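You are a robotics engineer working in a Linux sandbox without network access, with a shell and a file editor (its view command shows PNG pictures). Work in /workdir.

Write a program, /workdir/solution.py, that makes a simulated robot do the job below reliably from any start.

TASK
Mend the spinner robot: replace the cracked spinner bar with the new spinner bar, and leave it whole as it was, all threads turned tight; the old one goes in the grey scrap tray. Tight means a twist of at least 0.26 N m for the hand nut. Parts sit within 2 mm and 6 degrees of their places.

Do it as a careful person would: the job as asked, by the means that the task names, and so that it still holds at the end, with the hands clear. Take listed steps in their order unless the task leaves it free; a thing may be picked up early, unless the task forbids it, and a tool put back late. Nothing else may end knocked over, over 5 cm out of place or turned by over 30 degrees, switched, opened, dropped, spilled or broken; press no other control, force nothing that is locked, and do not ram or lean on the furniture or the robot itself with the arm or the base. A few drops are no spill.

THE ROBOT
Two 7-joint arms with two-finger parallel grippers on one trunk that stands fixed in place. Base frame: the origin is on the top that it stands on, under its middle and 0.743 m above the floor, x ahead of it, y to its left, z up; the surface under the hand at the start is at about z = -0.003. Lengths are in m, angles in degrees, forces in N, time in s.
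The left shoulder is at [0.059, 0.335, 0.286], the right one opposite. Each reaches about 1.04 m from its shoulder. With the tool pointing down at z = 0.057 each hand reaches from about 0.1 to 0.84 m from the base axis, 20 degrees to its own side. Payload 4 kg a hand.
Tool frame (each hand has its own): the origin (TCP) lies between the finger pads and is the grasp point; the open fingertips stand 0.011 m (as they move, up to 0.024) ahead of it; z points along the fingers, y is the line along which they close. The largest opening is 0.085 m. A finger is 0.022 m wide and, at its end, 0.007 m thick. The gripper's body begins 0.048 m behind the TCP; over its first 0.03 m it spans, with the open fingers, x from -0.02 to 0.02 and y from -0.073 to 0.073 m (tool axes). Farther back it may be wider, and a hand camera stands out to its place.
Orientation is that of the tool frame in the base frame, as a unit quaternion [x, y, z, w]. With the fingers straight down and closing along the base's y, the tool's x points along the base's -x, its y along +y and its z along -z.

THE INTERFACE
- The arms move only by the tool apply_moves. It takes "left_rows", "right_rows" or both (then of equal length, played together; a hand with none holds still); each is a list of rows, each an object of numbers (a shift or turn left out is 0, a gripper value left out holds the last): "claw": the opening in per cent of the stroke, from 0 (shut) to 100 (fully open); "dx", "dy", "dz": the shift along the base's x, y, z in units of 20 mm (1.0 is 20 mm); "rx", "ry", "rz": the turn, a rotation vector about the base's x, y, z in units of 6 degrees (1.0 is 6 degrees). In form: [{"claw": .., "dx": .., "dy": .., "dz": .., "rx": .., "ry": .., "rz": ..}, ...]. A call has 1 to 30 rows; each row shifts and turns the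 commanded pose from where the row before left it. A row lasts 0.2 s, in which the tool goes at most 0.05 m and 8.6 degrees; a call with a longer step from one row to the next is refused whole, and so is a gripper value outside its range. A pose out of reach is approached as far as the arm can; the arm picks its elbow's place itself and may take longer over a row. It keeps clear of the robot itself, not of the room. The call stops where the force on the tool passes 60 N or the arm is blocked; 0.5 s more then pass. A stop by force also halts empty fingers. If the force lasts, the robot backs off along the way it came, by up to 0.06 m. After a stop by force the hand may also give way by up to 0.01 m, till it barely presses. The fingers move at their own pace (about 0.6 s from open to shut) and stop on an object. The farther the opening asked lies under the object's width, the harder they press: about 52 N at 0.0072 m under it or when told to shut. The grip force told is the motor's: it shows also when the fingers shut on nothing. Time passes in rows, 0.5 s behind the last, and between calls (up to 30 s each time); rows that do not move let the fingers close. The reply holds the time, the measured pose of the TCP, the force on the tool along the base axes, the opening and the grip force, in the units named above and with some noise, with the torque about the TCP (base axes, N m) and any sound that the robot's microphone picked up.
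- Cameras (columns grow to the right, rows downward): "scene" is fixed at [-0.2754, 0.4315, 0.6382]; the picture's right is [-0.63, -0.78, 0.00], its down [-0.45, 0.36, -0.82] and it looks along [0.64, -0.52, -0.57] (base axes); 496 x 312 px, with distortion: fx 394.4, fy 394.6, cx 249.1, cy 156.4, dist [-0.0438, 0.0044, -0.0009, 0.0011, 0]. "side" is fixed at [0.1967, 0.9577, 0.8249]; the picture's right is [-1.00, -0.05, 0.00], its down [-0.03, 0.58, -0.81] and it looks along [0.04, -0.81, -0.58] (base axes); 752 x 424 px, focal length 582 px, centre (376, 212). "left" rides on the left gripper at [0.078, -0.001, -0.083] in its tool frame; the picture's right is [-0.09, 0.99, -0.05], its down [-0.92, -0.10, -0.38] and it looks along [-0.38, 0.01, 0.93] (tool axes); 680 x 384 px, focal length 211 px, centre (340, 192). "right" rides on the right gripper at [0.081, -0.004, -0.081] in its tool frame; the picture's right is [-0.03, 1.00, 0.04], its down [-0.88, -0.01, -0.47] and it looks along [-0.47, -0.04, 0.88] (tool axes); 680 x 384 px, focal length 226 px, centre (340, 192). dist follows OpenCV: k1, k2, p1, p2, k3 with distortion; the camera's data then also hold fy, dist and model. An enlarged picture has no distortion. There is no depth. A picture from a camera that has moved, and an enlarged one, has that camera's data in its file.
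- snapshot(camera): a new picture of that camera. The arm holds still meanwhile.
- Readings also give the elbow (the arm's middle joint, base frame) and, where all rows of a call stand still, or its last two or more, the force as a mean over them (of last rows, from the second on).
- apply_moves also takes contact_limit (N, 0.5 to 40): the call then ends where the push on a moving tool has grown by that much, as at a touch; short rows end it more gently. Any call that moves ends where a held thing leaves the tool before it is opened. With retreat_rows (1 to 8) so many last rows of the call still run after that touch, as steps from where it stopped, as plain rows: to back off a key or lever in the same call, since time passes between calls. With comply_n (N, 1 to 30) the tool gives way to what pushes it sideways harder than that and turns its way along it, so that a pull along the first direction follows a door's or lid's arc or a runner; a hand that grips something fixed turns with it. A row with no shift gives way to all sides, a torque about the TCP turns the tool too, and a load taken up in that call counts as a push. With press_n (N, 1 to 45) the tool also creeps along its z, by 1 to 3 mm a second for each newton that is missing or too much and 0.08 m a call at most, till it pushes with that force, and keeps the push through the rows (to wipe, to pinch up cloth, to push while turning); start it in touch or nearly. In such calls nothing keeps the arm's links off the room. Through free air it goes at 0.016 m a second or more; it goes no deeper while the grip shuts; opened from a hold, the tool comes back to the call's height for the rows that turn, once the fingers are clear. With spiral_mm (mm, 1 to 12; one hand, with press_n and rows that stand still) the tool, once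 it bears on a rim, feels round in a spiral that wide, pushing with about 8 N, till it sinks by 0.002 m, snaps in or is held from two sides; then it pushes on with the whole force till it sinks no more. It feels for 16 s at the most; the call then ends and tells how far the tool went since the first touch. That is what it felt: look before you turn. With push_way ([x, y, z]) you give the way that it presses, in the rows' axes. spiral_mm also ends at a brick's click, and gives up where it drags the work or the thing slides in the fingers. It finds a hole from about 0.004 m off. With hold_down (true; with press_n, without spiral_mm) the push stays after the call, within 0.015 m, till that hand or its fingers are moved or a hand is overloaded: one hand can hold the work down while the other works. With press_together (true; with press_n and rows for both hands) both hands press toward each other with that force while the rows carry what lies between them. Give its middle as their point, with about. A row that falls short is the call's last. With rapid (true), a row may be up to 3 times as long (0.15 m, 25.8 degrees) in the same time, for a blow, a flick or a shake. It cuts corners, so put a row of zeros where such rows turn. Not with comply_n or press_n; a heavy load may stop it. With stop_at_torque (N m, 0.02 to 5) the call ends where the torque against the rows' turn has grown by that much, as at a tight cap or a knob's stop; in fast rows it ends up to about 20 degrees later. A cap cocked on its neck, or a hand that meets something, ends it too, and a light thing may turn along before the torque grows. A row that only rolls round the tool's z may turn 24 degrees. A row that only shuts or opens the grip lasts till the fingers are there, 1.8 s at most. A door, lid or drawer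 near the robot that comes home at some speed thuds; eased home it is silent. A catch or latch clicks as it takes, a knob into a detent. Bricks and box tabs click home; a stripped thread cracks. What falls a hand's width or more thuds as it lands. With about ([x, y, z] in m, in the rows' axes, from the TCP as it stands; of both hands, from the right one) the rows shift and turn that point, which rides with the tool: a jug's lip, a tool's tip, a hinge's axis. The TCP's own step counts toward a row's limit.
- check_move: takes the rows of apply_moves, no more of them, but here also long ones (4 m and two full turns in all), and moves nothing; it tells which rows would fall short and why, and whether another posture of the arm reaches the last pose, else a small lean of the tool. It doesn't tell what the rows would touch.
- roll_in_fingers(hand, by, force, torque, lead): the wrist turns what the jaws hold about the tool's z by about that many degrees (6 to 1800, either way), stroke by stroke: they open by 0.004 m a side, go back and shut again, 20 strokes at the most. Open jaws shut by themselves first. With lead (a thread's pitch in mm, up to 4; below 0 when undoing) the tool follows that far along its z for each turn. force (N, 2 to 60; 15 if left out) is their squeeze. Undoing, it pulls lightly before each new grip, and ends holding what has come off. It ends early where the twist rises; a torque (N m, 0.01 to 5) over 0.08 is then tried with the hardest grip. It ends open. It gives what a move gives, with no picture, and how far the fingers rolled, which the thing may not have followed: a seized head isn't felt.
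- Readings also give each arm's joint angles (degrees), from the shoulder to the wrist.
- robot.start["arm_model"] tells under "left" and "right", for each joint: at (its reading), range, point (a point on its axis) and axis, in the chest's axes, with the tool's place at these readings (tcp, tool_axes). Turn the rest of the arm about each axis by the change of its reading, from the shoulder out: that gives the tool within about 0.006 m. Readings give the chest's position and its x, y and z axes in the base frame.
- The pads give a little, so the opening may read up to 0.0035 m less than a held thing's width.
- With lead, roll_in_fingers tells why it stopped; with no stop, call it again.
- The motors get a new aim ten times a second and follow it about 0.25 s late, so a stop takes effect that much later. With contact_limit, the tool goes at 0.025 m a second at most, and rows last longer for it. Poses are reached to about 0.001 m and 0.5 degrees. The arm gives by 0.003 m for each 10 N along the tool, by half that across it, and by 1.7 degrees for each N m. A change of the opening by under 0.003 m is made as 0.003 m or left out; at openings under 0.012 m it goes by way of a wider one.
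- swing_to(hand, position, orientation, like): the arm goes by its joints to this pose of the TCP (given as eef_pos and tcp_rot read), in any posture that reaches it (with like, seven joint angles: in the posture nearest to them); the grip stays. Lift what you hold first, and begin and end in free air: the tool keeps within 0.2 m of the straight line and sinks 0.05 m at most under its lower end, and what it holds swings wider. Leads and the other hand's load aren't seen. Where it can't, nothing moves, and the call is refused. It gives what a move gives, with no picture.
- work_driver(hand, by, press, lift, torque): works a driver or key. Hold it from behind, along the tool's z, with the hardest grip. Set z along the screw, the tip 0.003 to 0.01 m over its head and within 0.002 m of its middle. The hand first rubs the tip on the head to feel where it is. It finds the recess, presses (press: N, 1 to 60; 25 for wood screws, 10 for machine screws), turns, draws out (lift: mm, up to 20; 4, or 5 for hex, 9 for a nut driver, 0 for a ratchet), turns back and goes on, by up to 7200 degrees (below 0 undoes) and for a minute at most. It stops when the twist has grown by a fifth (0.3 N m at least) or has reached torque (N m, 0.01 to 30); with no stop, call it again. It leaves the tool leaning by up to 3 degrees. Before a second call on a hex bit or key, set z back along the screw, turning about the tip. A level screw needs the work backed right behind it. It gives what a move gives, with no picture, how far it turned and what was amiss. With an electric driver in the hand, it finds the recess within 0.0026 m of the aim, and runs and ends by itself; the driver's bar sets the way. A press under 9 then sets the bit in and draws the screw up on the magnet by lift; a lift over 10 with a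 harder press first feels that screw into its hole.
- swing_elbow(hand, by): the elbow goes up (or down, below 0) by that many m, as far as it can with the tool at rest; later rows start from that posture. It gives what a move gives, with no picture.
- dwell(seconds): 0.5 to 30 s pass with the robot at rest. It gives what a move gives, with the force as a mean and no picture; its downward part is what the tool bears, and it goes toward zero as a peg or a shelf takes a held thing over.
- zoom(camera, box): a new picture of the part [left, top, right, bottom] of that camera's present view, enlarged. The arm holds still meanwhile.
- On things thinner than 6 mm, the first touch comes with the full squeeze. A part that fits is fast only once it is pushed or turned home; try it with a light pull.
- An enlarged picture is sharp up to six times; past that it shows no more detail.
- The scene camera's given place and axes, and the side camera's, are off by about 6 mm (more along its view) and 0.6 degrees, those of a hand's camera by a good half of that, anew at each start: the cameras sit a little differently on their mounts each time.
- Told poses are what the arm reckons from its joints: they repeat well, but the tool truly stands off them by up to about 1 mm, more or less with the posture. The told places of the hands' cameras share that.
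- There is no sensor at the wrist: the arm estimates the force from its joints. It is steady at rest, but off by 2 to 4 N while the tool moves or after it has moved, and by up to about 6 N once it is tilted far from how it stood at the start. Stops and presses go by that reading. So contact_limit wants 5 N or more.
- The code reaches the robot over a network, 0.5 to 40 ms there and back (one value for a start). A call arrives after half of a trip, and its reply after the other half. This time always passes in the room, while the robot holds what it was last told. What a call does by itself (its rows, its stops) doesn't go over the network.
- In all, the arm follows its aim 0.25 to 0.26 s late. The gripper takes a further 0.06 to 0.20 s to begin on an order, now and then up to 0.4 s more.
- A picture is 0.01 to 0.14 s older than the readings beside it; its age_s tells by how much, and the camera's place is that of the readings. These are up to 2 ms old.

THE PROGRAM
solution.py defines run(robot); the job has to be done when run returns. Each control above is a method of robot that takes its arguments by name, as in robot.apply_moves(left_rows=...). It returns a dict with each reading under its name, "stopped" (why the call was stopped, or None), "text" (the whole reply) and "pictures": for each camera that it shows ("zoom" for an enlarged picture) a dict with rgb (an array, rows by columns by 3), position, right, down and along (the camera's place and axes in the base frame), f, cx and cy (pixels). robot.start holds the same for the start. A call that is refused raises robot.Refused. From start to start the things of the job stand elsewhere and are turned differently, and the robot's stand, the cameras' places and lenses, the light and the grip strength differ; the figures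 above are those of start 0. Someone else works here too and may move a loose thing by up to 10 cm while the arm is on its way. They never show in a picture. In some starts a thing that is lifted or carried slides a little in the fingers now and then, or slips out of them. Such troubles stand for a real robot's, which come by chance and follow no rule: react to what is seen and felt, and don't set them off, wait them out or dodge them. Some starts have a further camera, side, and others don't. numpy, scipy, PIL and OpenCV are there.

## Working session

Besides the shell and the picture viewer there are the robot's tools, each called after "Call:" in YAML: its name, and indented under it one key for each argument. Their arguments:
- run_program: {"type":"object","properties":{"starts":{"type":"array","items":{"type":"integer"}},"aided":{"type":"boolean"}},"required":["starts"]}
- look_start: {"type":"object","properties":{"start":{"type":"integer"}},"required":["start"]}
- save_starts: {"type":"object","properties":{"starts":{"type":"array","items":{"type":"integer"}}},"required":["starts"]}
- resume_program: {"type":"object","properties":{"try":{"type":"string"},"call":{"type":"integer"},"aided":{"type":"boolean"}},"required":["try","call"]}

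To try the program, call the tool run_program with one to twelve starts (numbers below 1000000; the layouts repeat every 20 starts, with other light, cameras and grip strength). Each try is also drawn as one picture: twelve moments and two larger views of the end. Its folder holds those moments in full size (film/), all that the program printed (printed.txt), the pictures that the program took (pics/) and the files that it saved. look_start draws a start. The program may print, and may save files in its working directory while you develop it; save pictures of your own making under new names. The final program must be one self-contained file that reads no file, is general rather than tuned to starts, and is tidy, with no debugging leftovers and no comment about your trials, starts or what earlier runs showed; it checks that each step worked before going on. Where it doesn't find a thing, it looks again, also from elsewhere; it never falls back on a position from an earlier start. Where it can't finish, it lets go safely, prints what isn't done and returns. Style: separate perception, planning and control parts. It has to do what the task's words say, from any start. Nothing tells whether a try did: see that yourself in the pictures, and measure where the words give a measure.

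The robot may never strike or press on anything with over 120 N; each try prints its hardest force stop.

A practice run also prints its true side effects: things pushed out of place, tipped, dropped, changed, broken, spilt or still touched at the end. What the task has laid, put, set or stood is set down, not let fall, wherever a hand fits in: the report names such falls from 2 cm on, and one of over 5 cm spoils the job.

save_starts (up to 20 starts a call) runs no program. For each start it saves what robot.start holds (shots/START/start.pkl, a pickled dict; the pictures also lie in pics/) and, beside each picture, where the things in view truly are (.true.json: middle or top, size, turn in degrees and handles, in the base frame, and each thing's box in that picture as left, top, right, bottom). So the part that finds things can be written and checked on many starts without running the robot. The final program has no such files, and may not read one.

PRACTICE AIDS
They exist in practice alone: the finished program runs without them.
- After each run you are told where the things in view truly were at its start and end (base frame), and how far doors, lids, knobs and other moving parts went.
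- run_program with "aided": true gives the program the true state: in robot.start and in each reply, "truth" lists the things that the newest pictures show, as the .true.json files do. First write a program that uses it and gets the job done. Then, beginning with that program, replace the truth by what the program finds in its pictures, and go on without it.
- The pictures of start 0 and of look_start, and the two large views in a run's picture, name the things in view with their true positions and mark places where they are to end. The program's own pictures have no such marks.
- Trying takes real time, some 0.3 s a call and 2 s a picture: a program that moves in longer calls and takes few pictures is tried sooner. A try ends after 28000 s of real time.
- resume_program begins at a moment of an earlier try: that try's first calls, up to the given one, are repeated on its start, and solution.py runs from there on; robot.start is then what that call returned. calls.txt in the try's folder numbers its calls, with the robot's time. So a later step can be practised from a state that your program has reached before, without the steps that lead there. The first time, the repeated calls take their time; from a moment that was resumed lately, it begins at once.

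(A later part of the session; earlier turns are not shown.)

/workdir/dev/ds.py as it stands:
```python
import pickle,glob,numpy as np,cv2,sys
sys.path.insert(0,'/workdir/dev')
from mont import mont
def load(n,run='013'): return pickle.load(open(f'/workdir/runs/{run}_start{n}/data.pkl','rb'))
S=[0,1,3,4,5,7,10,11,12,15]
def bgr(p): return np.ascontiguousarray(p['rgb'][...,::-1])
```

```bash
cd /workdir && cat src/60_job.py; cat dev/hook.py; cat dev/build.sh
```

```text
# ======================================================================================
# The job
# ======================================================================================

# How far a part may be off its guessed pose, as in Pose.nudged.
LYING = np.array([4.0, 4.0, 6.0, 3.0, 6.0, 6.0])
HELD = np.array([4.0, 1.0, 2.0, 0.7, 5.0, 3.0])
ON_SHAFT = np.array([1.0, 1.0, 4.0, 1.0, 1.0, 6.0])
ON_THREAD = np.array([0.01, 0.01, 4.0, 0.01, 0.01, 6.0])
LEAST_SUPPORT = 0.45

FIRM_PRESS, LIGHT_PRESS = 35.0, 10.0    # keep the chassis from turning with the nut
TIGHT_TWIST = 0.5                       # N m; the reading is coarse, so well over the 0.26 asked for


class Repair:
    def __init__(self, robot):
        readings = dict(robot.start)
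        self.left, self.right = Arm(robot, "left", readings), Arm(robot, "right", readings)
        self.arm = self.left
        self.chassis, self.scale = None, 1.0
        self.parts, self.tray, self.free_points = (), None, None
        self.held, self.in_hand = None, None

    # ---- What is known ----------------------------------------------------------------

    @property
    def board(self):
        """The point of the board under the shaft."""
        return self.chassis @ (-UP * DECK_HEIGHT * self.scale)

    @property
    def safe_z(self):
        return self.chassis.z + 0.125

    def seat_of(self, part):
        return self.chassis @ Pose(UP * part.seat)

    def obstacles(self, but):
        body = np.concatenate([rectangle(-68, 68, 62, 5, 8) - (0, 8, 0), np.outer(np.arange(0, 60, 8), UP)])
        things = [thing for thing in (*self.parts, self.tray) if thing is not but]
        return np.concatenate([self.chassis @ (body * MM), *(thing.pose @ thing.edges[::3, 0] for thing in things)])

    def easiest(self, part, hands):
        obstacles = self.obstacles(but=part)
        return min(hands, key=lambda hand: awkwardness(self.arm.reach, hand, part.width + FINGER_PLAY, obstacles))

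    # ---- Getting about ----------------------------------------------------------------

    def go(self, goal, gap=None):
        """Take the working hand to a pose, with the other hand out of its way."""
        other = self.right if self.arm is self.left else self.left
        aside = goal.position[1] + other.reach.side * 0.3
        if other.reach.side * (aside - other.hand.position[1]) > 0.03:
            other.travel(Pose((0.36, aside, 0.32)), self.safe_z)
        self.arm.travel(goal, self.safe_z, gap)

    def overviews(self, centre):
        """Pictures of the bench from above a point, then from round about."""
        for shift in ((0, 0), (0, -0.12), (0, 0.12), (-0.08, 0)):
            self.go(Pose((min(centre[0], 0.37) + shift[0], centre[1] + shift[1], 0.32)))
            yield self.arm.look()

    # ---- Finding things ---------------------------------------------------------------

    def survey(self):
        middle = (self.left.hand.position + self.right.hand.position) / 2
        self.right.swing(Pose((0.38, middle[1] - 0.33, 0.34)))
        self.left.swing(Pose((0.37, middle[1], 0.34)))
        self.chassis = Pose(middle).at_height(DECK_HEIGHT)
        for picture in self.overviews(middle):
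            spot = spot_chassis(picture, self.chassis.z)
            if spot is not None and self.calibrate_camera(Pose(spot)):
                break
        else:
            raise Failure("the spinner robot is not to be found")
        self.parts = self.cap, self.nut, self.collar, self.old_bar, self.new_bar = spinner_parts(self.scale)
        for part in self.parts:
            part.pose = self.seat_of(part)
        for picture in self.overviews(self.board):
            self.tray, self.free_points = find_tray(picture, self.board), bare_wood(picture, self.board)
            bars = search(picture, self.new_bar, Pose(self.board), 0.4, 90)
            if self.tray and bars and len(self.free_points):
                self.new_bar.pose = bars[0]
                return
        raise Failure("the tray or the new bar is not to be found")

    def calibrate_camera(self, guess):
        """Measure the chassis and the working arm's camera together; tells whether that worked."""
        pictures = []
        for view in calibration_views(self.arm.reach, guess.position):
            self.go(view) if not pictures else self.arm.move(view)
            pictures.append(self.arm.look(guess.position, 0.088))
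        matches = [match for picture in pictures if (match := match_screws(picture, guess, 1.0, 0.16))]
        guess, _, numbers = max(matches, key=lambda match: len(match[2]), default=(None, None, ()))
        if len(numbers) < 5:
            return False
        sightings = [(picture.told_camera, *match[1:]) for picture in pictures
                     if (match := match_screws(picture, guess, 1.0, 0.16)) and len(match[2]) >= 3
                     and abs(wrap(match[0].yaw - guess.yaw)) < 5]
        error, chassis, scale, misfit = calibrate(sightings, guess)
        if len(sightings) < 5 or misfit > 0.8:
            return False
        self.arm.camera_error, self.chassis = error, chassis
        if not self.parts:
            self.scale = scale
        return True

    def sight_chassis(self, radius=0.088):
        """Renew the chassis' pose from where the hand is; tells whether it was seen."""
        match = match_screws(self.arm.look(self.chassis.position, radius), self.chassis, self.scale, 0.025)
        if match is None:
            return False
        pose, _, numbers = match
        in_place = length(pose.position - self.chassis.position) < 8 * MM and abs(wrap(pose.yaw - self.chassis.yaw)) < 25
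        if len(numbers) < (3 if in_place else 4):
            return False
        self.chassis = pose
        return True

    def go_over_chassis(self, hand, gap=None):
        """Go to a hand pose that is given in the chassis' frame, following the chassis if it has moved."""
        for _ in range(4):
            expected = self.chassis
            self.go(self.chassis @ hand, gap)
            if not self.sight_chassis():
                self.search_chassis()
            elif length(self.chassis.position - expected.position) < 5 * MM:
                return
        raise Failure("the spinner robot does not stay in sight")

    def search_chassis(self):
        for turn in (0, 70, -70):
            heading = self.arm.reach.easy_heading(self.chassis.position) + turn
            self.go(viewpoint(self.chassis.position, heading, 0.2, (0.06, 0)))
            if self.sight_chassis(0.16):
                return
        raise Failure("the spinner robot is lost from sight")

    def measure(self, part, grasp, freedom, reach):
        """Renew a part's pose from two views on the way down to a grasp; tells whether it is there."""
        high = grasp.shifted(-0.06 * along(grasp.yaw)).at_height(self.safe_z)
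        self.go(high)
        pictures = [self.arm.look(part.pose @ (UP * part.height), part.radius + reach)]
        guesses = search(pictures[0], part, part.pose, reach, 30)
        if not guesses:
            return False
        guess, support = fit(pictures, part, guesses[0], freedom)
        if support < LEAST_SUPPORT:
            return False
        self.arm.move(grasp.shifted(guess.position - part.pose.position).at_height(self.safe_z))
        self.arm.move(self.arm.hand.at_height(grasp.z + 0.06))
        pictures.append(self.arm.look(guess @ (UP * part.height), part.radius + 0.012))
        pose, support = fit(pictures, part, guess, freedom)
        if support >= LEAST_SUPPORT:
            part.pose = pose
        return support >= LEAST_SUPPORT

    def measure_held(self):
        part, hand = self.held, self.arm.hand
        if self.arm.gap < part.width - 6 * MM:
            self.held = None
            raise Failure(f"the {part.name} slipped from the fingers")
        picture = self.arm.look(hand @ self.in_hand @ (UP * part.height / 2), 1.15 * part.radius + 0.01)
        fits = [fit([picture], part, guess, HELD) for guess in search(picture, part, hand @ self.in_hand, 0.012, 6, 2)]
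        pose, support = max(fits, key=lambda result: result[1], default=(None, 0.0))
        if support < LEAST_SUPPORT:
            raise Failure(f"the {part.name} is not to be made out between the fingers")
        self.in_hand = hand.inverse @ pose

    # ---- Handling parts ---------------------------------------------------------------

    def reach_round(self, part, grasp):
        """Lower the open fingers round a part from above it."""
        self.arm.move(grasp @ Pose(UP * (part.height + 6 * MM)), 0.02, part.width + FINGER_PLAY)
        if self.arm.feel_to(grasp @ Pose(UP * 4 * MM), 4 * MM):
            raise Failure(f"the fingers meet something over the {part.name}")
        self.arm.move(grasp)

    def grip(self, part):
        self.arm.set_gap(0)
        if abs(self.arm.gap - part.width) > 3.5 * MM:
            raise Failure(f"the fingers did not close on the {part.name}")
        self.held = part
        self.in_hand = min(equivalents(part, self.arm.hand.inverse @ part.pose), key=lambda pose: abs(pose.yaw))

    def release(self, play=FINGER_PLAY):
        part, self.held = self.held, None
        self.arm.play(self.arm.press_rows(0) + [claw_row(part.width + play)])
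        part.pose = self.arm.hand @ self.in_hand
        self.arm.move(self.arm.hand @ Pose(UP * 0.04), 0.015)

    def grip_on_shaft(self, part, grasp=None):
        grasp = self.chassis.inverse @ (grasp or self.easiest(part, grasps(part)))
        place = self.chassis.inverse @ part.pose
        self.go_over_chassis(grasp.at_height(0.11))
        part.pose = self.chassis @ place
        self.reach_round(part, self.chassis @ grasp)
        self.grip(part)

    def draw_off_shaft(self):
        """Lift the held part clear of the shaft, and make sure that the chassis stayed behind."""
        start = self.arm.hand
        self.arm.move(start.at_height(self.chassis.z + SHAFT_TOP * self.scale + GRIP_HEIGHT + 0.012), 5 * MM)
        if not self.sight_chassis():
            self.arm.feel_to(start)
            raise Failure(f"the chassis comes along with the {self.held.name}")
        self.measure_held()

    def hand_for(self, pose):
        """The easiest hand pose that brings the held part to a pose."""
        return self.easiest(self.held, [each @ self.in_hand.inverse for each in equivalents(self.held, pose)])

    def set_down(self, hand, play=FINGER_PLAY):
        self.arm.move(hand.shifted(UP * 0.02), 0.02)
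        if not self.arm.feel_to(hand.shifted(-UP * 0.012)) or self.arm.hand.z > hand.z + 0.012:
            raise Failure(f"the {self.held.name} does not come to rest where it should")
        self.release(play)

    def park(self):
        """Stand the held part on a bare spot of the board."""
        while len(self.free_points):
            spot = parking_spot(self.arm.reach, self.free_points, self.board, self.obstacles(but=self.held))
            hand = self.hand_for(Pose(spot))
            self.go(hand.at_height(self.safe_z))
            if is_bare(self.arm.look(spot, 0.05), spot):
                return self.set_down(hand)
            self.free_points = self.free_points[length(self.free_points - spot) > 0.04]
        raise Failure("there is no room on the board")

    def choose_arm(self, part):
        """Take the arm that suits a loose part, and give its grasp."""
        obstacles = self.obstacles(but=part)
        self.arm, grasp = min(
            product((self.left, self.right), grasps(part, (0, -6, 6, -12, 12, -18, 18))),
            key=lambda pair: awkwardness(pair[0].reach, pair[1], part.width + FINGER_PLAY, obstacles)
            + 1.5 * (pair[0] is self.right))
        if self.arm.camera_error is NO_CAMERA_ERROR and not self.calibrate_camera(self.chassis):
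            raise Failure(f"the {self.arm.name} camera does not make out the spinner robot")
        return grasp

    def fetch(self, part):
        """Pick up a loose part."""
        if not self.measure(part, self.choose_arm(part), LYING, 0.02):
            raise Failure(f"the {part.name} is not to be found")
        present = self.arm.hand
        grasp = min(grasps(part, (0, -6, 6, -12, 12, -18, 18)), key=lambda g: length(rotation_vector(g.axes @ present.axes.T)))
        self.reach_round(part, grasp)
        self.grip(part)
        self.arm.move(grasp.shifted(UP * 0.02), 0.01)

    def put_on_shaft(self, rest_height):
        """Thread the held part over the shaft till it lies no higher over the deck than `rest_height`."""
        part, tip = self.held, SHAFT_TOP * self.scale
        for attempt in range(4):
            seat = self.chassis.inverse @ self.hand_for(self.seat_of(part)) @ self.in_hand
            self.go_over_chassis(seat.at_height(tip + 0.02) @ self.in_hand.inverse)
            self.measure_held()
            for height in (tip + 0.01, tip + 0.003):
                self.arm.move(self.chassis @ seat.at_height(height) @ self.in_hand.inverse, 5 * MM)
            self.arm.feel_to(self.chassis @ seat.shifted(-UP * 0.008) @ self.in_hand.inverse)
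            if (self.arm.hand @ self.in_hand).z < self.chassis.z + rest_height:
                return
        raise Failure(f"the {part.name} does not go over the shaft")

    def check_seated(self, part):
        part.pose = self.seat_of(part)
        grasp = min(grasps(part), key=lambda hand: abs(wrap(hand.yaw - self.arm.hand.yaw)))
        if not (self.measure(part, grasp, ON_SHAFT, 0.006) and self.sight_chassis()):
            raise Failure(f"the {part.name} is not to be seen on the shaft")
        off = self.seat_of(part).inverse @ part.pose
        if length(off.position) > 1.6 * MM or off.tilt > 4:
            raise Failure(f"the {part.name} is not in its seat")

    # ---- The nut ----------------------------------------------------------------------

    def sight_nut(self, sense):
        """Look at the nut from over the flats where a stroke begins; gives its pose in the chassis' frame."""
        def first_grasp():
            return min(grasps(self.nut), key=lambda hand: abs(reach.twist(hand) + 90 * sense - 5 * reach.side))

        reach, nut = self.arm.reach, self.nut
        self.go_over_chassis((self.chassis.inverse @ first_grasp()).at_height(0.095))
        guess = Pose.level(self.chassis.position, nut.pose.yaw).at_height(nut.pose.z)
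        picture = self.arm.look(guess @ (UP * nut.height), 0.03)
        for found in search(picture, nut, guess, 0.008, 30):
            top, eye = found @ (UP * nut.height), picture.camera.pose.position
            rise = (top - guess.position)[:2] @ (top - eye)[:2] / length((top - eye)[:2]) ** 2 * (eye[2] - top[2])
            pose, support = fit([picture], nut, Pose(guess.position + UP * rise, found.axes), ON_THREAD)
            if support >= LEAST_SUPPORT:
                nut.pose = pose
                self.reach_round(nut, first_grasp())
                return self.chassis.inverse @ pose
        raise Failure("the nut is not to be seen on the shaft")

    def stroke(self, angle, force):
        """Turn the nut by an angle (above 0 undoes it), bearing down on it, and turn the open hand back."""
        arm = self.arm
        self.grip(self.nut)
        arm.play(arm.press_rows(force) + arm.turn_rows(angle, THREAD_PITCH))
        self.turn_back(angle)

    def turn_back(self, angle):
        arm, nut, self.held = self.arm, self.nut, None
        nut.pose = nut.pose @ Pose.level(UP * THREAD_PITCH * angle / 360, angle)
        arm.play(arm.press_rows(0) + [claw_row(nut.width + FINGER_PLAY)] + arm.turn_rows(-angle))
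        if abs(sag := nut.pose.z + GRIP_HEIGHT - arm.hand.z) > 1 * MM:
            arm.play(rows_for(UP * sag))

    def undo_nut(self):
        first = self.sight_nut(+1)
        for force in (FIRM_PRESS, 1.4 * FIRM_PRESS):
            self.stroke(20, force)
            if abs(wrap(self.sight_nut(+1).yaw - first.yaw, 60)) > 8:
                break
        else:
            raise Failure("the nut does not come loose")
        for strokes in (4, 4, 4, 3, 2, 2, 2, 2, 2, 2):
            before = self.nut.pose.z
            for _ in range(strokes):
                self.stroke(180, LIGHT_PRESS)
            self.sight_nut(+1)
            if self.nut.pose.z - before < 0.45 * strokes * THREAD_PITCH / 2:
                return
        raise Failure("the nut does not come off its thread")

    def run_nut_down(self):
        """Turn the nut down to within about a turn of its seat."""
        for _ in range(8):
            strokes = min(4, int((self.sight_nut(-1).z - self.nut.seat - 0.9 * MM) / (THREAD_PITCH / 2)))
            if strokes <= 0:
                return
            for _ in range(strokes):
                self.stroke(-180, LIGHT_PRESS)
        raise Failure("the nut does not run down its thread")

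    def tighten_nut(self):
        arm, twists = self.arm, []
        for _ in range(5):
            self.grip(self.nut)
            arm.press(FIRM_PRESS)
            for _ in range(15):
                arm.play(arm.turn_rows(-12, THREAD_PITCH))
                twists.append(arm.reading("ft_torque")[2])
                if twists[-1] - np.median(twists) > TIGHT_TWIST:
                    return self.release()
            self.turn_back(-180)
        raise Failure("the nut does not tighten")

    # ---- The steps --------------------------------------------------------------------

    def remove_cap(self):
        """Pull the cap off while the other hand holds the light chassis down by its bar."""
        holder, cap = self.right, self.cap
        rest = holder.hand
        spot = np.array([0.038, 0, self.collar.seat]) * (np.sign(self.chassis.axes[1, 0]) * holder.reach.side, 1, 1)
        hold = holder_pose(holder.reach, self.chassis @ spot)
        ready = hold.shifted(0.04 * along(hold.yaw) + 0.13 * UP)
        grasp = min(grasps(cap), key=lambda hand: along(hand.yaw) @ along(hold.yaw)
                    + 9 * (abs(self.arm.reach.twist(hand)) > 100))
        aside = grasp.shifted((0, -0.15 * holder.reach.side, 0)).at_height(self.safe_z + 0.03)
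        self.arm.move(aside)
        holder.swing(ready)
        hold, grasp = self.chassis.inverse @ hold, self.chassis.inverse @ grasp
        holder.move(self.chassis @ hold.shifted(UP * 0.015), gap=0)
        holder.feel_to(self.chassis @ hold.shifted(-UP * 0.01))
        holder.press(LIGHT_PRESS)
        self.arm.move(self.chassis @ grasp.at_height(0.11))
        self.sight_chassis()
        cap.pose = self.seat_of(cap)
        self.reach_round(cap, self.chassis @ grasp)
        self.grip(cap)
        self.arm.move(self.arm.hand.shifted(UP * 0.022), 3 * MM)
        holder.press(0)
        holder.move(holder.hand.shifted(0.08 * along(holder.hand.yaw) + 0.03 * UP))
        holder.move(holder.hand.shifted(0.13 * UP), gap=STROKE)
        holder.swing(rest)
        self.draw_off_shaft()
        self.park()

    def remove_nut(self):
        self.nut.pose = self.seat_of(self.nut)
        self.undo_nut()
        self.grip(self.nut)
        self.draw_off_shaft()
        self.park()

    def remove_collar(self):
        self.collar.pose = self.seat_of(self.collar)
        self.grip_on_shaft(self.collar)
        self.draw_off_shaft()
        self.park()

    def scrap_old_bar(self):
        self.old_bar.pose = self.seat_of(self.old_bar)
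        self.grip_on_shaft(self.old_bar)
        self.draw_off_shaft()
        hand = self.hand_for(self.tray.pose.shifted(UP * TRAY_FLOOR))
        self.go(hand.at_height(self.safe_z))
        self.arm.look()
        self.arm.move(hand.shifted(UP * 0.06))
        self.arm.look()
        self.set_down(hand, 10 * MM)

    def fit_new_bar(self):
        self.fetch(self.new_bar)
        self.put_on_shaft(self.new_bar.seat + 2.5 * MM)
        self.release()
        self.check_seated(self.new_bar)

    def fit_collar(self):
        self.fetch(self.collar)
        self.put_on_shaft(self.collar.seat + 2.5 * MM)
        self.release()
        self.check_seated(self.collar)

    def fit_nut(self):
        self.fetch(self.nut)
        self.put_on_shaft(SHAFT_TOP * self.scale - 7 * MM)
        self.release()
        self.run_nut_down()
        self.tighten_nut()
        self.check_seated(self.nut)

    def fit_cap(self):
        self.fetch(self.cap)
        self.put_on_shaft(SHAFT_TOP * self.scale - 2.5 * MM)
        self.arm.press(25)
        self.release()
        self.check_seated(self.cap)


def run(robot):
    job = Repair(robot)
    steps = [job.survey, job.remove_cap, job.remove_nut, job.remove_collar, job.scrap_old_bar,
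             job.fit_new_bar, job.fit_collar, job.fit_nut, job.fit_cap]
    for step in steps:
        try:
            step()
        except (Failure, robot.Refused) as trouble:
            print("Not done:", step.__name__, trouble)
            break
    job.arm.move(job.arm.hand.at_height(0.25))


# ---------------------------------------------------------------- development hook
import pickle, sys, traceback
np.set_printoptions(precision=1, suppress=True, linewidth=200)
_LOG, _PICS, _FITS, _STATE = [], [], [], {'n': 0, 'job': None}
def _ps(p): return f'{p.position*1000} y{p.yaw:.1f} l{p.lean[:2]}'
def _log(*a): _LOG.append(f"[{_STATE['n']} t{_STATE.get('t',0):.0f}] " + ' '.join(map(str, a)))
def _who():
    f = sys._getframe(2); out = []
    while f:
        if f.f_code.co_name[0] not in '_<' and f.f_code.co_name != 'run' and f.f_globals is globals(): out.append(f.f_code.co_name)
        f = f.f_back
    return '<'.join(out[:4])
_call = Arm.call
def _call2(self, control, **a):
    r = _call(self, control, **a); _STATE['n'] += 1; _STATE['t'] = r.get('t', _STATE.get('t', 0))
    if control in ('zoom', 'snapshot'):
        d = dict(list(r['pictures'].values())[0]); d['rgb'] = cv2.imencode('.png', d['rgb'])[1]; j = _STATE['job']
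        _PICS.append(dict(d, n=_STATE['n'], arm=self.name, truth=r.get('truth'), hand=(self.hand.position, self.hand.axes), error=self.camera_error, who=_who(),
                          chassis=j.chassis and (j.chassis.position, j.chassis.axes), scale=j.scale))
    else:
        _log('   ', self.name[0], _who(), _ps(self.hand), 'F', self.reading('contact_force'), 'Tz', self.reading('ft_torque')[2], 'gap', self.gap, 'J', np.round(self.reading('joint angles')).astype(int), (r['stopped'] or '')[:150], r.get('heard') or '')
    return r
Arm.call = _call2
_fit = fit
def fit(pictures, part, guess, freedom, **k):
    pose, sup = _fit(pictures, part, guess, freedom, **k)
    _FITS.append(dict(pics=[len(_PICS) - len(pictures) + i for i in range(len(pictures))], part=part.name, guess=(guess.position, guess.axes), pose=(pose.position, pose.axes), support=sup, who=_who(), freedom=freedom))
    _log('fit', _who(), part.name, _ps(pose), 'sup %.2f' % sup); return pose, sup
def _wrap(name):
    f = getattr(Repair, name)
    def _g(self, *a, **k):
        _STATE['job'] = self; before = self.in_hand
        try: r = f(self, *a, **k)
        except Exception as e: _log('EXC', name, repr(e)); raise
        if name == 'sight_chassis': _log('chassis', r, _ps(self.chassis))
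        elif name == 'measure_held': _log('held', self.held.name, _ps(before), '->', _ps(self.in_hand))
        elif name == 'sight_nut': _log('nut', _ps(r))
        elif name == 'check_seated': _log('seated', a[0].name, _ps(self.seat_of(a[0]).inverse @ a[0].pose))
        elif name == 'put_on_shaft': _log('put', self.held.name, _ps(self.seat_of(self.held).inverse @ self.arm.hand @ self.in_hand))
        elif name == 'calibrate_camera': _log('cal', r, self.arm.camera_error, _ps(self.chassis), round(self.scale, 4))
        else: _log('done', name)
        return r
    _g.__name__ = name; _g.__doc__ = f.__doc__; setattr(Repair, name, _g)
for _n in list(vars(Repair)):
    if _n in ('survey', 'sight_chassis', 'measure_held', 'sight_nut', 'check_seated', 'put_on_shaft', 'calibrate_camera', 'scrap_old_bar') or _n.startswith(('remove_', 'fit_')): _wrap(_n)
_run = run
def run(robot):
    try: _run(robot)
    finally:
        open('log.txt', 'w').write('\n'.join(_LOG) + '\n'); pickle.dump((_PICS, _FITS), open('data.pkl', 'wb'))
#!/bin/bash
# usage: build.sh [extra files appended]
cd /workdir; cat src/[0-9]*.py "$@" > solution.py; cat src/[0-9]*.py > dev/sol.py; python3 -m pyflakes solution.py 2>/dev/null; python3 -c "import ast;ast.parse(open('solution.py').read())"
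```

```bash
cd /workdir && cat dev/vz.py dev/ed.py
```

```text
import sys; sys.path.insert(0,'/workdir/dev')
from ds import *
from sol import *
import json
np.set_printoptions(precision=2,suppress=True,linewidth=200)
def raw(run,k):
    j=json.load(open(f'/workdir/runs/{run}/pics/{k:03d}_zoom.json')); j['rgb']=cv2.imread(f'/workdir/runs/{run}/pics/{k:03d}_zoom.png')[...,::-1]; return j
def overlay(pic,part,pose,crop=True,W=660,reach=0.8*MM):
    im=np.clip(pic.rgb[...,::-1]**0.7*200,0,255).astype(np.uint8)
    pts,px,nm,clear=match_edges(pic,part,pose,reach); u=pic.camera.project(pose@pts)
    c=(u.max(0)+u.min(0))/2; h=(u.max(0)-u.min(0)).max()*0.62; k=W/2/h
    M=np.array([[k,0,W/2-k*c[0]],[0,k,W/2-k*c[1]]]); im=cv2.warpAffine(im,M,(W,W),flags=cv2.INTER_CUBIC)
    for a,b,cl in zip(u,px,clear):
        cv2.circle(im,tuple(np.round((M@[*a,1])*16).astype(int)),24,(0,255,0),-1,cv2.LINE_AA,4)
        if cl: cv2.circle(im,tuple(np.round((M@[*b,1])*16).astype(int)),14,(255,0,255),-1,cv2.LINE_AA,4)
    return im
def ps(p): return f'{p.position*1000} yaw {p.yaw:.1f} tilt {p.tilt:.1f}'
def sub(p,*pairs):
    p='/workdir/'+p; s=open(p).read()
    for a,b in pairs:
        assert s.count(a)==1,(s.count(a),a)
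        s=s.replace(a,b)
    open(p,'w').write(s)
```

```bash
cd /workdir && ls runs/016_start0; awk 'NR>14' runs/016_start0/log.txt | cut -c1-230 | sed 's/J \[.*\]//' | head -120
```

```text
calls.txt
data.pkl
film
film.png
log.txt
pics
printed.txt
solution.py
[22 t39] done survey
[23 t46]     l play<move<remove_cap [360.7 156.8 201. ] y-168.3 l[-0.1 -0.1] F [-0.1, 1.5, 0.1] Tz 0.09 gap 0.0853   
[24 t50]     r swing<remove_cap [391.3 -76.3 220.2] y-84.8 l[55.7  5.1] F [-0.2, 0.3, 3.2] Tz 0.17 gap 0.0853   
[25 t52]     r play<move<remove_cap [387.1 -35.5 104.1] y-85.1 l[55.9  4.9] F [0.9, -0.7, 2.0] Tz 0.29 gap 0.0   
[26 t54]     r play<feel_to<remove_cap [387.9 -35.7  89.7] y-85.1 l[55.9  4.8] F [2.1, 0.0, 5.1] Tz 0.34 gap 0.0  stopped in row 8 (right hand): the force on the tool changed by as much as was asked;
[27 t55]     r play<feel_to<remove_cap [388.3 -35.5  89.7] y-85.1 l[55.9  4.8] F [2.1, -0.2, 5.2] Tz 0.37 gap 0.0  stopped in row 4 (right hand): the force on the tool changed by as much as was asked
[28 t56]     r play<press<remove_cap [388.2 -35.6  89.5] y-85.1 l[56.2  4.8] F [1.6, -1.9, 13.7] Tz 0.34 gap 0.0   
[29 t57]     l play<move<remove_cap [360.9   5.1 154.6] y-168.1 l[0.1 0.1] F [-0.9, 1.3, 2.5] Tz 0.11 gap 0.0853   
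[30 t57] chassis True [361.4   6.2  45.3] y-48.1 l[0. 0.]
[31 t59]     l play<move<reach_round<remove_cap [361.1   6.8 144.4] y-168.1 l[ 0.  -0.1] F [0.3, 1.7, -0.8] Tz 0.0 gap 0.034   
[32 t60]     l play<feel_to<reach_round<remove_cap [362.1   6.3 124.3] y-168.1 l[ 0.  -0.1] F [-2.0, 1.2, 0.2] Tz 0.13 gap 0.034   
[33 t61]     l play<move<reach_round<remove_cap [361.5   6.7 120.8] y-168.1 l[0. 0.] F [-0.8, 2.2, -0.3] Tz 0.11 gap 0.034   
[34 t62]     l play<set_gap<grip<remove_cap [361.6   6.3 121. ] y-168.1 l[ 0.  -0.1] F [-0.5, 1.0, -0.4] Tz 0.08 gap 0.0172   
[35 t65]     l play<move<remove_cap [361.2   6.8 142.3] y-168.1 l[ 0.  -0.1] F [-0.2, 1.6, 0.6] Tz -0.03 gap 0.0172   pop
[36 t65]     r play<press<remove_cap [388.  -35.   89.7] y-85.1 l[55.9  4.9] F [1.4, 0.5, 3.8] Tz 0.4 gap 0.0   
[37 t67]     r play<move<remove_cap [ 394.6 -115.4  119.1] y-85.1 l[55.9  4.8] F [0.5, 1.6, 2.7] Tz 0.28 gap 0.0   
[38 t68]     r play<move<remove_cap [ 395.3 -115.4  249.5] y-85.4 l[55.7  4.4] F [0.3, -0.4, 1.2] Tz 0.15 gap 0.0853   
[39 t72]     r swing<remove_cap [ 379.6 -359.6  340.2] y0.5 l[0.1 0.1] F [-1.1, 3.1, -0.5] Tz 0.02 gap 0.0853   
[40 t73]     l play<move<draw_off_shaft<remove_cap [361.1   6.4 140.5] y-168.1 l[0. 0.] F [0.1, 1.5, 0.8] Tz -0.05 gap 0.0172   
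[41 t73] chassis True [360.3   8.2  45.3] y-48.2 l[0. 0.]
[42 t73] fit measure_held<draw_off_shaft<remove_cap cap [360.9   6.6 114.8] y-168.1 l[-0.  0.] sup 0.92
[42 t73] fit measure_held<draw_off_shaft<remove_cap cap [353.1   4.1 114.5] y-168.1 l[ 0.3 -1.5] sup 0.48
[42 t73] held cap [  0.2   0.  -25.6] y-0.1 l[-0.  -0.1] -> [  0.1  -0.2 -25.7] y-0.1 l[ 0. -0.]
[43 t74]     l play<move<travel<go [361.1   6.  170.7] y-168.1 l[ 0.  -0.1] F [-1.1, 1.4, 1.1] Tz 0.0 gap 0.0172   
[44 t80]     l play<move<travel<go [432.  100.7 170.5] y29.8 l[ 0.1 -0.2] F [-1.7, 1.1, 0.2] Tz 0.03 gap 0.0172   
[46 t82]     l play<move<set_down<park [430.1 100.5  49.7] y30.3 l[ 0.1 -0.1] F [-1.0, 0.7, 0.8] Tz 0.05 gap 0.0172   
[47 t84]     l play<feel_to<set_down<park [431.2 100.5  31.1] y30.3 l[ 0.1 -0.1] F [-0.5, 1.8, 2.2] Tz 0.09 gap 0.0172  stopped in row 11 (left hand): the force on the tool changed by as much as was 
[48 t86]     l play<feel_to<set_down<park [431.7 100.6  31.1] y30.3 l[-0.2  0.2] F [-1.1, 1.6, 1.5] Tz 0.1 gap 0.0172  stopped in row 4 (left hand): the force on the tool changed by as much as was as
[49 t87]     l play<release<set_down<park [431.7 100.6  31. ] y30.3 l[-0.2  0.2] F [-1.2, 1.3, 0.9] Tz 0.08 gap 0.0335   
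[50 t88]     l play<move<release<set_down [430.9 100.6  71.1] y30.3 l[-0.2  0.2] F [-0.1, 0.9, 0.4] Tz -0.16 gap 0.0335   
[50 t88] done remove_cap
[51 t89]     l play<move<travel<go [430.9 100.5 170.8] y30.3 l[-0.2  0.2] F [-0.9, 1.0, -0.6] Tz 0.03 gap 0.0335   
[52 t95]     l play<move<travel<go [360.9   9.  170.1] y-168.3 l[-0.3 -0.1] F [-1.6, 2.0, -0.2] Tz 0.03 gap 0.0335   
[53 t96]     l play<move<travel<go [360.6   7.5 140.2] y-168.3 l[0.2 0.3] F [-0.6, 1.7, 0.8] Tz 0.07 gap 0.0335   
[54 t96] chassis True [360.5   8.2  45.3] y-48.2 l[0. 0.]
[55 t96] fit sight_nut<undo_nut<remove_nut nut [360.5   8.2  79. ] y-48.3 l[-0. -0.] sup 0.87
[56 t98]     l play<move<reach_round<sight_nut [360.1   8.5 124.4] y-168.2 l[-0.2 -0.1] F [-0.9, 0.5, -0.1] Tz -0.04 gap 0.0476   
[57 t99]     l play<feel_to<reach_round<sight_nut [361.    7.9 108.2] y-168.7 l[0.2 0.3] F [0.0, 2.0, 1.6] Tz 0.05 gap 0.0476   
[58 t100]     l play<move<reach_round<sight_nut [360.3   8.5 103.7] y-168.2 l[-0.2 -0.1] F [0.3, 1.7, 0.7] Tz 0.0 gap 0.0476   
[58 t100] nut [-0.   0.  33.7] y-0.1 l[-0. -0.]
[59 t101]     l play<set_gap<grip<stroke [360.5   8.  104. ] y-168.2 l[-0.3 -0.1] F [-0.2, 0.1, 0.9] Tz 0.01 gap 0.0316   
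[60 t102]     l play<stroke<undo_nut<remove_nut [360.5   8.  104. ] y-148.3 l[-0.2 -0.3] F [-5.5, 7.4, 32.3] Tz 0.01 gap 0.0316   
[61 t104]     l play<turn_back<stroke<undo_nut [360.8   8.2 104. ] y-168.3 l[-0.2 -0.3] F [-1.3, 0.5, 1.0] Tz 0.06 gap 0.0476   
[62 t105]     l play<move<travel<go [360.6   8.2 170.7] y-168.1 l[-0.2 -0.3] F [-0.8, 0.9, 0.2] Tz -0.05 gap 0.0476   
[63 t106]     l play<move<travel<go [360.3   7.7 170. ] y-148.3 l[0.2 0.3] F [-0.1, 1.6, -0.4] Tz 0.05 gap 0.0476   
[64 t107]     l play<move<travel<go [360.4   8.3 139.9] y-148.3 l[-0.1 -0. ] F [-0.3, 1.2, 0.0] Tz 0.11 gap 0.0476   
[65 t107] chassis True [360.6   8.1  45.3] y-48.2 l[0. 0.]
[66 t107] fit sight_nut<undo_nut<remove_nut nut [360.6   8.1  78.6] y-28.4 l[-0. -0.] sup 0.91
[67 t108]     l play<move<reach_round<sight_nut [360.9   8.5 124.7] y-148.3 l[-0.1 -0. ] F [-0.1, 0.3, 0.3] Tz 0.05 gap 0.0476   
[68 t110]     l play<feel_to<reach_round<sight_nut [359.9   8.6 107.2] y-148.4 l[ 0.3 -0.3] F [-1.4, 1.6, 1.4] Tz 0.06 gap 0.0476   
[69 t111]     l play<move<reach_round<sight_nut [361.    7.5 104.4] y-148.4 l[-0.1  0.1] F [0.2, 2.3, -0.3] Tz 0.03 gap 0.0476   
[69 t111] nut [-0.  -0.  33.3] y19.8 l[ 0. -0.]
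[70 t112]     l play<set_gap<grip<stroke [360.8   7.9 104.5] y-148.4 l[0. 0.] F [-1.6, 3.5, -0.5] Tz 0.02 gap 0.0316   
[71 t115]     l play<stroke<undo_nut<remove_nut [360.2   7.1 105. ] y31.3 l[0.1 0. ] F [-4.5, 4.4, 8.3] Tz 0.06 gap 0.0316   
[72 t118]     l play<turn_back<stroke<undo_nut [361.1   7.5 104.7] y-148.5 l[0.2 0.2] F [-0.2, 1.6, 1.0] Tz -0.03 gap 0.0476   
[73 t120]     l play<set_gap<grip<stroke [360.8   7.5 104.7] y-148.5 l[0.2 0.2] F [-0.6, 2.7, 1.5] Tz -0.04 gap 0.0316   
[74 t123]     l play<stroke<undo_nut<remove_nut [360.4   7.1 105.3] y31.6 l[-0.  -0.3] F [-2.5, 2.3, 9.4] Tz 0.0 gap 0.0316   
[75 t126]     l play<turn_back<stroke<undo_nut [361.5   7.1 105.6] y-148.5 l[-0.1  0.2] F [-0.8, 1.2, 0.3] Tz 0.08 gap 0.0476   
[76 t128]     l play<set_gap<grip<stroke [361.    7.5 105.5] y-148.7 l[0.  0.3] F [-1.1, 1.7, 0.6] Tz 0.09 gap 0.0316   
[77 t130]     l play<stroke<undo_nut<remove_nut [360.    6.8 106. ] y31.3 l[-0.  -0.3] F [-4.9, 2.3, 9.0] Tz 0.06 gap 0.0316   
[78 t134]     l play<turn_back<stroke<undo_nut [361.3   7.  106.7] y-148.5 l[-0.1  0.2] F [-0.7, 1.3, 0.5] Tz -0.08 gap 0.0476   
[79 t134]     l play<turn_back<stroke<undo_nut [360.8   7.5 104.9] y-148.5 l[-0.1  0.2] F [-1.1, 1.2, 1.4] Tz 0.01 gap 0.0476   
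[80 t136]     l play<set_gap<grip<stroke [361.1   7.5 105. ] y-148.5 l[-0.1  0.2] F [-0.7, 1.2, 1.2] Tz 0.04 gap 0.0316   
[81 t138]     l play<stroke<undo_nut<remove_nut [360.2   7.1 105.7] y31.3 l[ 0.1 -0.2] F [-4.5, 1.8, 9.9] Tz 0.07 gap 0.0316   
[82 t142]     l play<turn_back<stroke<undo_nut [361.2   7.5 106.4] y-148.7 l[-0.1  0.2] F [-0.5, 0.8, 0.3] Tz -0.05 gap 0.0484   
[83 t143]     l play<move<travel<go [360.4   8.1 139.5] y-148.1 l[-0.1  0.1] F [-0.6, 2.2, 0.5] Tz -0.05 gap 0.0484   
[84 t143] chassis True [360.8   8.4  45.3] y-48.0 l[0. 0.]
[85 t143] fit sight_nut<undo_nut<remove_nut nut [360.8   8.4  80.8] y-28.5 l[-0. -0.] sup 0.84
[86 t144]     l play<move<reach_round<sight_nut [360.3   8.3 126.5] y-148.7 l[ 0.3 -0.2] F [-1.4, 1.6, 0.7] Tz -0.01 gap 0.0484   
[87 t146]     l play<feel_to<reach_round<sight_nut [360.9   8.8 109.8] y-148.7 l[-0.   0.1] F [-1.2, 1.9, 0.8] Tz 0.01 gap 0.0484   
[88 t146]     l play<move<reach_round<sight_nut [360.9   8.  105.5] y-148.7 l[-0.1  0.1] F [-0.5, 1.9, 1.5] Tz 0.02 gap 0.0484   
[88 t146] nut [-0.   0.  35.5] y19.4 l[-0. -0.]
[89 t148]     l play<set_gap<grip<stroke [360.7   8.  106.2] y-148.3 l[-0.1  0.2] F [-1.9, 2.4, 2.2] Tz -0.05 gap 0.0316   
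[90 t151]     l play<stroke<undo_nut<remove_nut [360.4   7.5 106.9] y31.5 l[-0.1 -0. ] F [-5.0, 1.6, 8.9] Tz 0.01 gap 0.0316   
[91 t154]     l play<turn_back<stroke<undo_nut [361.9   8.3 106.7] y-148.4 l[-0.1 -0.1] F [-0.3, 2.2, 0.8] Tz 0.01 gap 0.0476   
[92 t155]     l play<set_gap<grip<stroke [361.1   7.8 106.8] y-148.4 l[ 0.  -0.1] F [-0.9, 2.5, 1.6] Tz 0.02 gap 0.0316   
[93 t158]     l play<stroke<undo_nut<remove_nut [361.2   7.4 107.4] y31.4 l[-0.   0.1] F [-2.6, 1.7, 8.6] Tz 0.08 gap 0.0316   
[94 t161]     l play<turn_back<stroke<undo_nut [363.2   7.5 109.3] y-148.5 l[-0.5 -0.4] F [1.7, 0.5, 0.4] Tz 0.12 gap 0.048   
[95 t162]     l play<turn_back<stroke<undo_nut [363.1   6.9 107.1] y-148.3 l[-0.6 -0.4] F [1.1, 1.9, 2.6] Tz 0.11 gap 0.048   
[96 t163]     l play<set_gap<grip<stroke [363.    7.2 107.6] y-148.2 l[-0.4 -0.1] F [2.0, 2.3, 4.0] Tz 0.1 gap 0.0281   
[96 t163] EXC remove_nut Failure('the fingers did not close on the nut')
[97 t164]     l play<move [360.5   8.  170.4] y-148.4 l[-0.4  0. ] F [0.2, -0.3, 1.1] Tz -0.04 gap 0.0  stopped in row 3 (left hand): the held thing left the tool; the commanded pose is now the measu
```

```bash
cd /workdir && tail -8 runs/016_start0/calls.txt | cut -c1-400; ls runs/016_start0/film; cat runs/016_start0/printed.txt; echo; sed -n '15,60p' runs/016_start7/log.txt | cut -c1-230 | sed 's/J \[.*\]//'
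```

```text
90 150.9 s apply_moves
91 154.5 s apply_moves
92 155.4 s apply_moves
93 158.2 s apply_moves
94 161.4 s apply_moves
95 162.1 s apply_moves
96 163.0 s apply_moves
97 163.8 s apply_moves
00_0s.png
01_18s.png
02_29s.png
03_52s.png
04_62s.png
05_74s.png
06_86s.png
07_101s.png
08_115s.png
09_139s.png
10_154s.png
11_164s.png
Not done: remove_nut the fingers did not close on the nut
Traceback (most recent call last):
  File "solution.py", line 1246, in run
    try: _run(robot)
         ~~~~^^^^^^^
  File "solution.py", line 1196, in run
    job.arm.move(job.arm.hand.at_height(0.25))
    ~~~~~~~~~~~~^^^^^^^^^^^^^^^^^^^^^^^^^^^^^^
  File "solution.py", line 712, in move
    raise Failure(f"the {self.name} arm was stopped: {stopped}")
<run_path>.Failure: the left arm was stopped: stopped in row 3 (left hand): the held thing left the tool; the commanded pose is now the measured one

[22 t39] done survey
[23 t42]     l play<move<remove_cap [358.9 291.3 201.3] y-1.7 l[ 0.1 -0.1] F [2.0, -0.4, -1.0] Tz 0.08 gap 0.0852   
[24 t48]     r swing<remove_cap [358.4  49.7 221.3] y-89.8 l[56.1 -0.2] F [1.9, -0.9, -3.8] Tz 0.29 gap 0.0852   
[25 t49]     r play<move<remove_cap [357.1  88.8 105.9] y-90.3 l[56.1  0.1] F [2.4, -0.3, -3.8] Tz 0.39 gap 0.0   
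[26 t51]     r play<feel_to<remove_cap [357.6  89.5  91.7] y-90.1 l[55.7 -0.1] F [0.1, 0.6, -1.9] Tz 0.24 gap 0.0  stopped in row 8 (right hand): the force on the tool changed by as much as wa
[27 t52]     r play<feel_to<remove_cap [357.6  89.6  91.6] y-90.0 l[55.9 -0.1] F [0.1, 1.3, -1.9] Tz 0.25 gap 0.0  stopped in row 3 (right hand): the force on the tool changed by as much as wa
[28 t53]     r play<press<remove_cap [357.7  89.5  91.5] y-89.9 l[56.2  0. ] F [-0.8, -0.9, 5.8] Tz 0.21 gap 0.0   
[29 t55]     l play<move<remove_cap [359.3 140.7 156.4] y-1.7 l[ 0.2 -0.1] F [1.0, 1.1, -0.4] Tz -0.04 gap 0.0852   
[30 t55] chassis True [359.1 141.3  46.8] y-91.6 l[0. 0.]
[31 t56]     l play<move<reach_round<remove_cap [358.5 142.1 145.9] y-1.7 l[0.  0.1] F [1.6, 1.1, -0.6] Tz 0.01 gap 0.0331   
[32 t58]     l play<feel_to<reach_round<remove_cap [358.6 140.7 125.3] y-1.7 l[0.  0.2] F [3.1, 1.4, 0.0] Tz 0.0 gap 0.0331   
[33 t59]     l play<move<reach_round<remove_cap [359.4 141.5 122.3] y-1.1 l[-0.3 -0.2] F [2.7, 1.6, -0.5] Tz 0.01 gap 0.0331   
[34 t60]     l play<set_gap<grip<remove_cap [359.5 141.3 122.4] y-1.4 l[-0.3 -0.2] F [2.8, 0.9, -0.4] Tz 0.01 gap 0.0173   
[35 t62]     l play<move<remove_cap [358.8 140.9 136.4] y-1.3 l[ 0.1 -0.1] F [2.3, -3.7, -24.0] Tz -0.14 gap 0.0184   
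[36 t63]     r play<press<remove_cap [358.   94.8  99.9] y-89.5 l[57.1  0.1] F [0.9, 4.9, 10.6] Tz 0.25 gap 0.0   
[37 t64]     r play<move<remove_cap [358.4   9.5 121.3] y-90.1 l[55.9  0. ] F [2.1, 1.2, -4.3] Tz 0.42 gap 0.0   pop
[38 t66]     r play<move<remove_cap [358.4   9.3 251.4] y-89.8 l[55.7  0.2] F [1.0, -1.2, -2.1] Tz 0.1 gap 0.0852   
[39 t70]     r swing<remove_cap [ 379.8 -143.   340.5] y0.0 l[0.5 0.1] F [3.0, 1.3, -1.7] Tz -0.08 gap 0.0852   
[40 t71]     l play<move<draw_off_shaft<remove_cap [359.9 141.3 142.7] y-1.4 l[-0.2 -0.1] F [-0.4, 1.8, -1.2] Tz -0.01 gap 0.0175   
[41 t71] chassis False [359.1 141.3  46.8] y-91.6 l[0. 0.]
[42 t72]     l play<feel_to<draw_off_shaft<remove_cap [360.  141.6 144.6] y-1.4 l[-0.2 -0.2] F [-0.5, 1.6, -1.7] Tz 0.04 gap 0.0175   
[42 t72] EXC remove_cap Failure('the chassis comes along with the cap')
[43 t73]     l play<move [360.  141.7 250. ] y-1.4 l[-0.3 -0.1] F [1.2, 1.2, -2.7] Tz -0.11 gap 0.0175   
```

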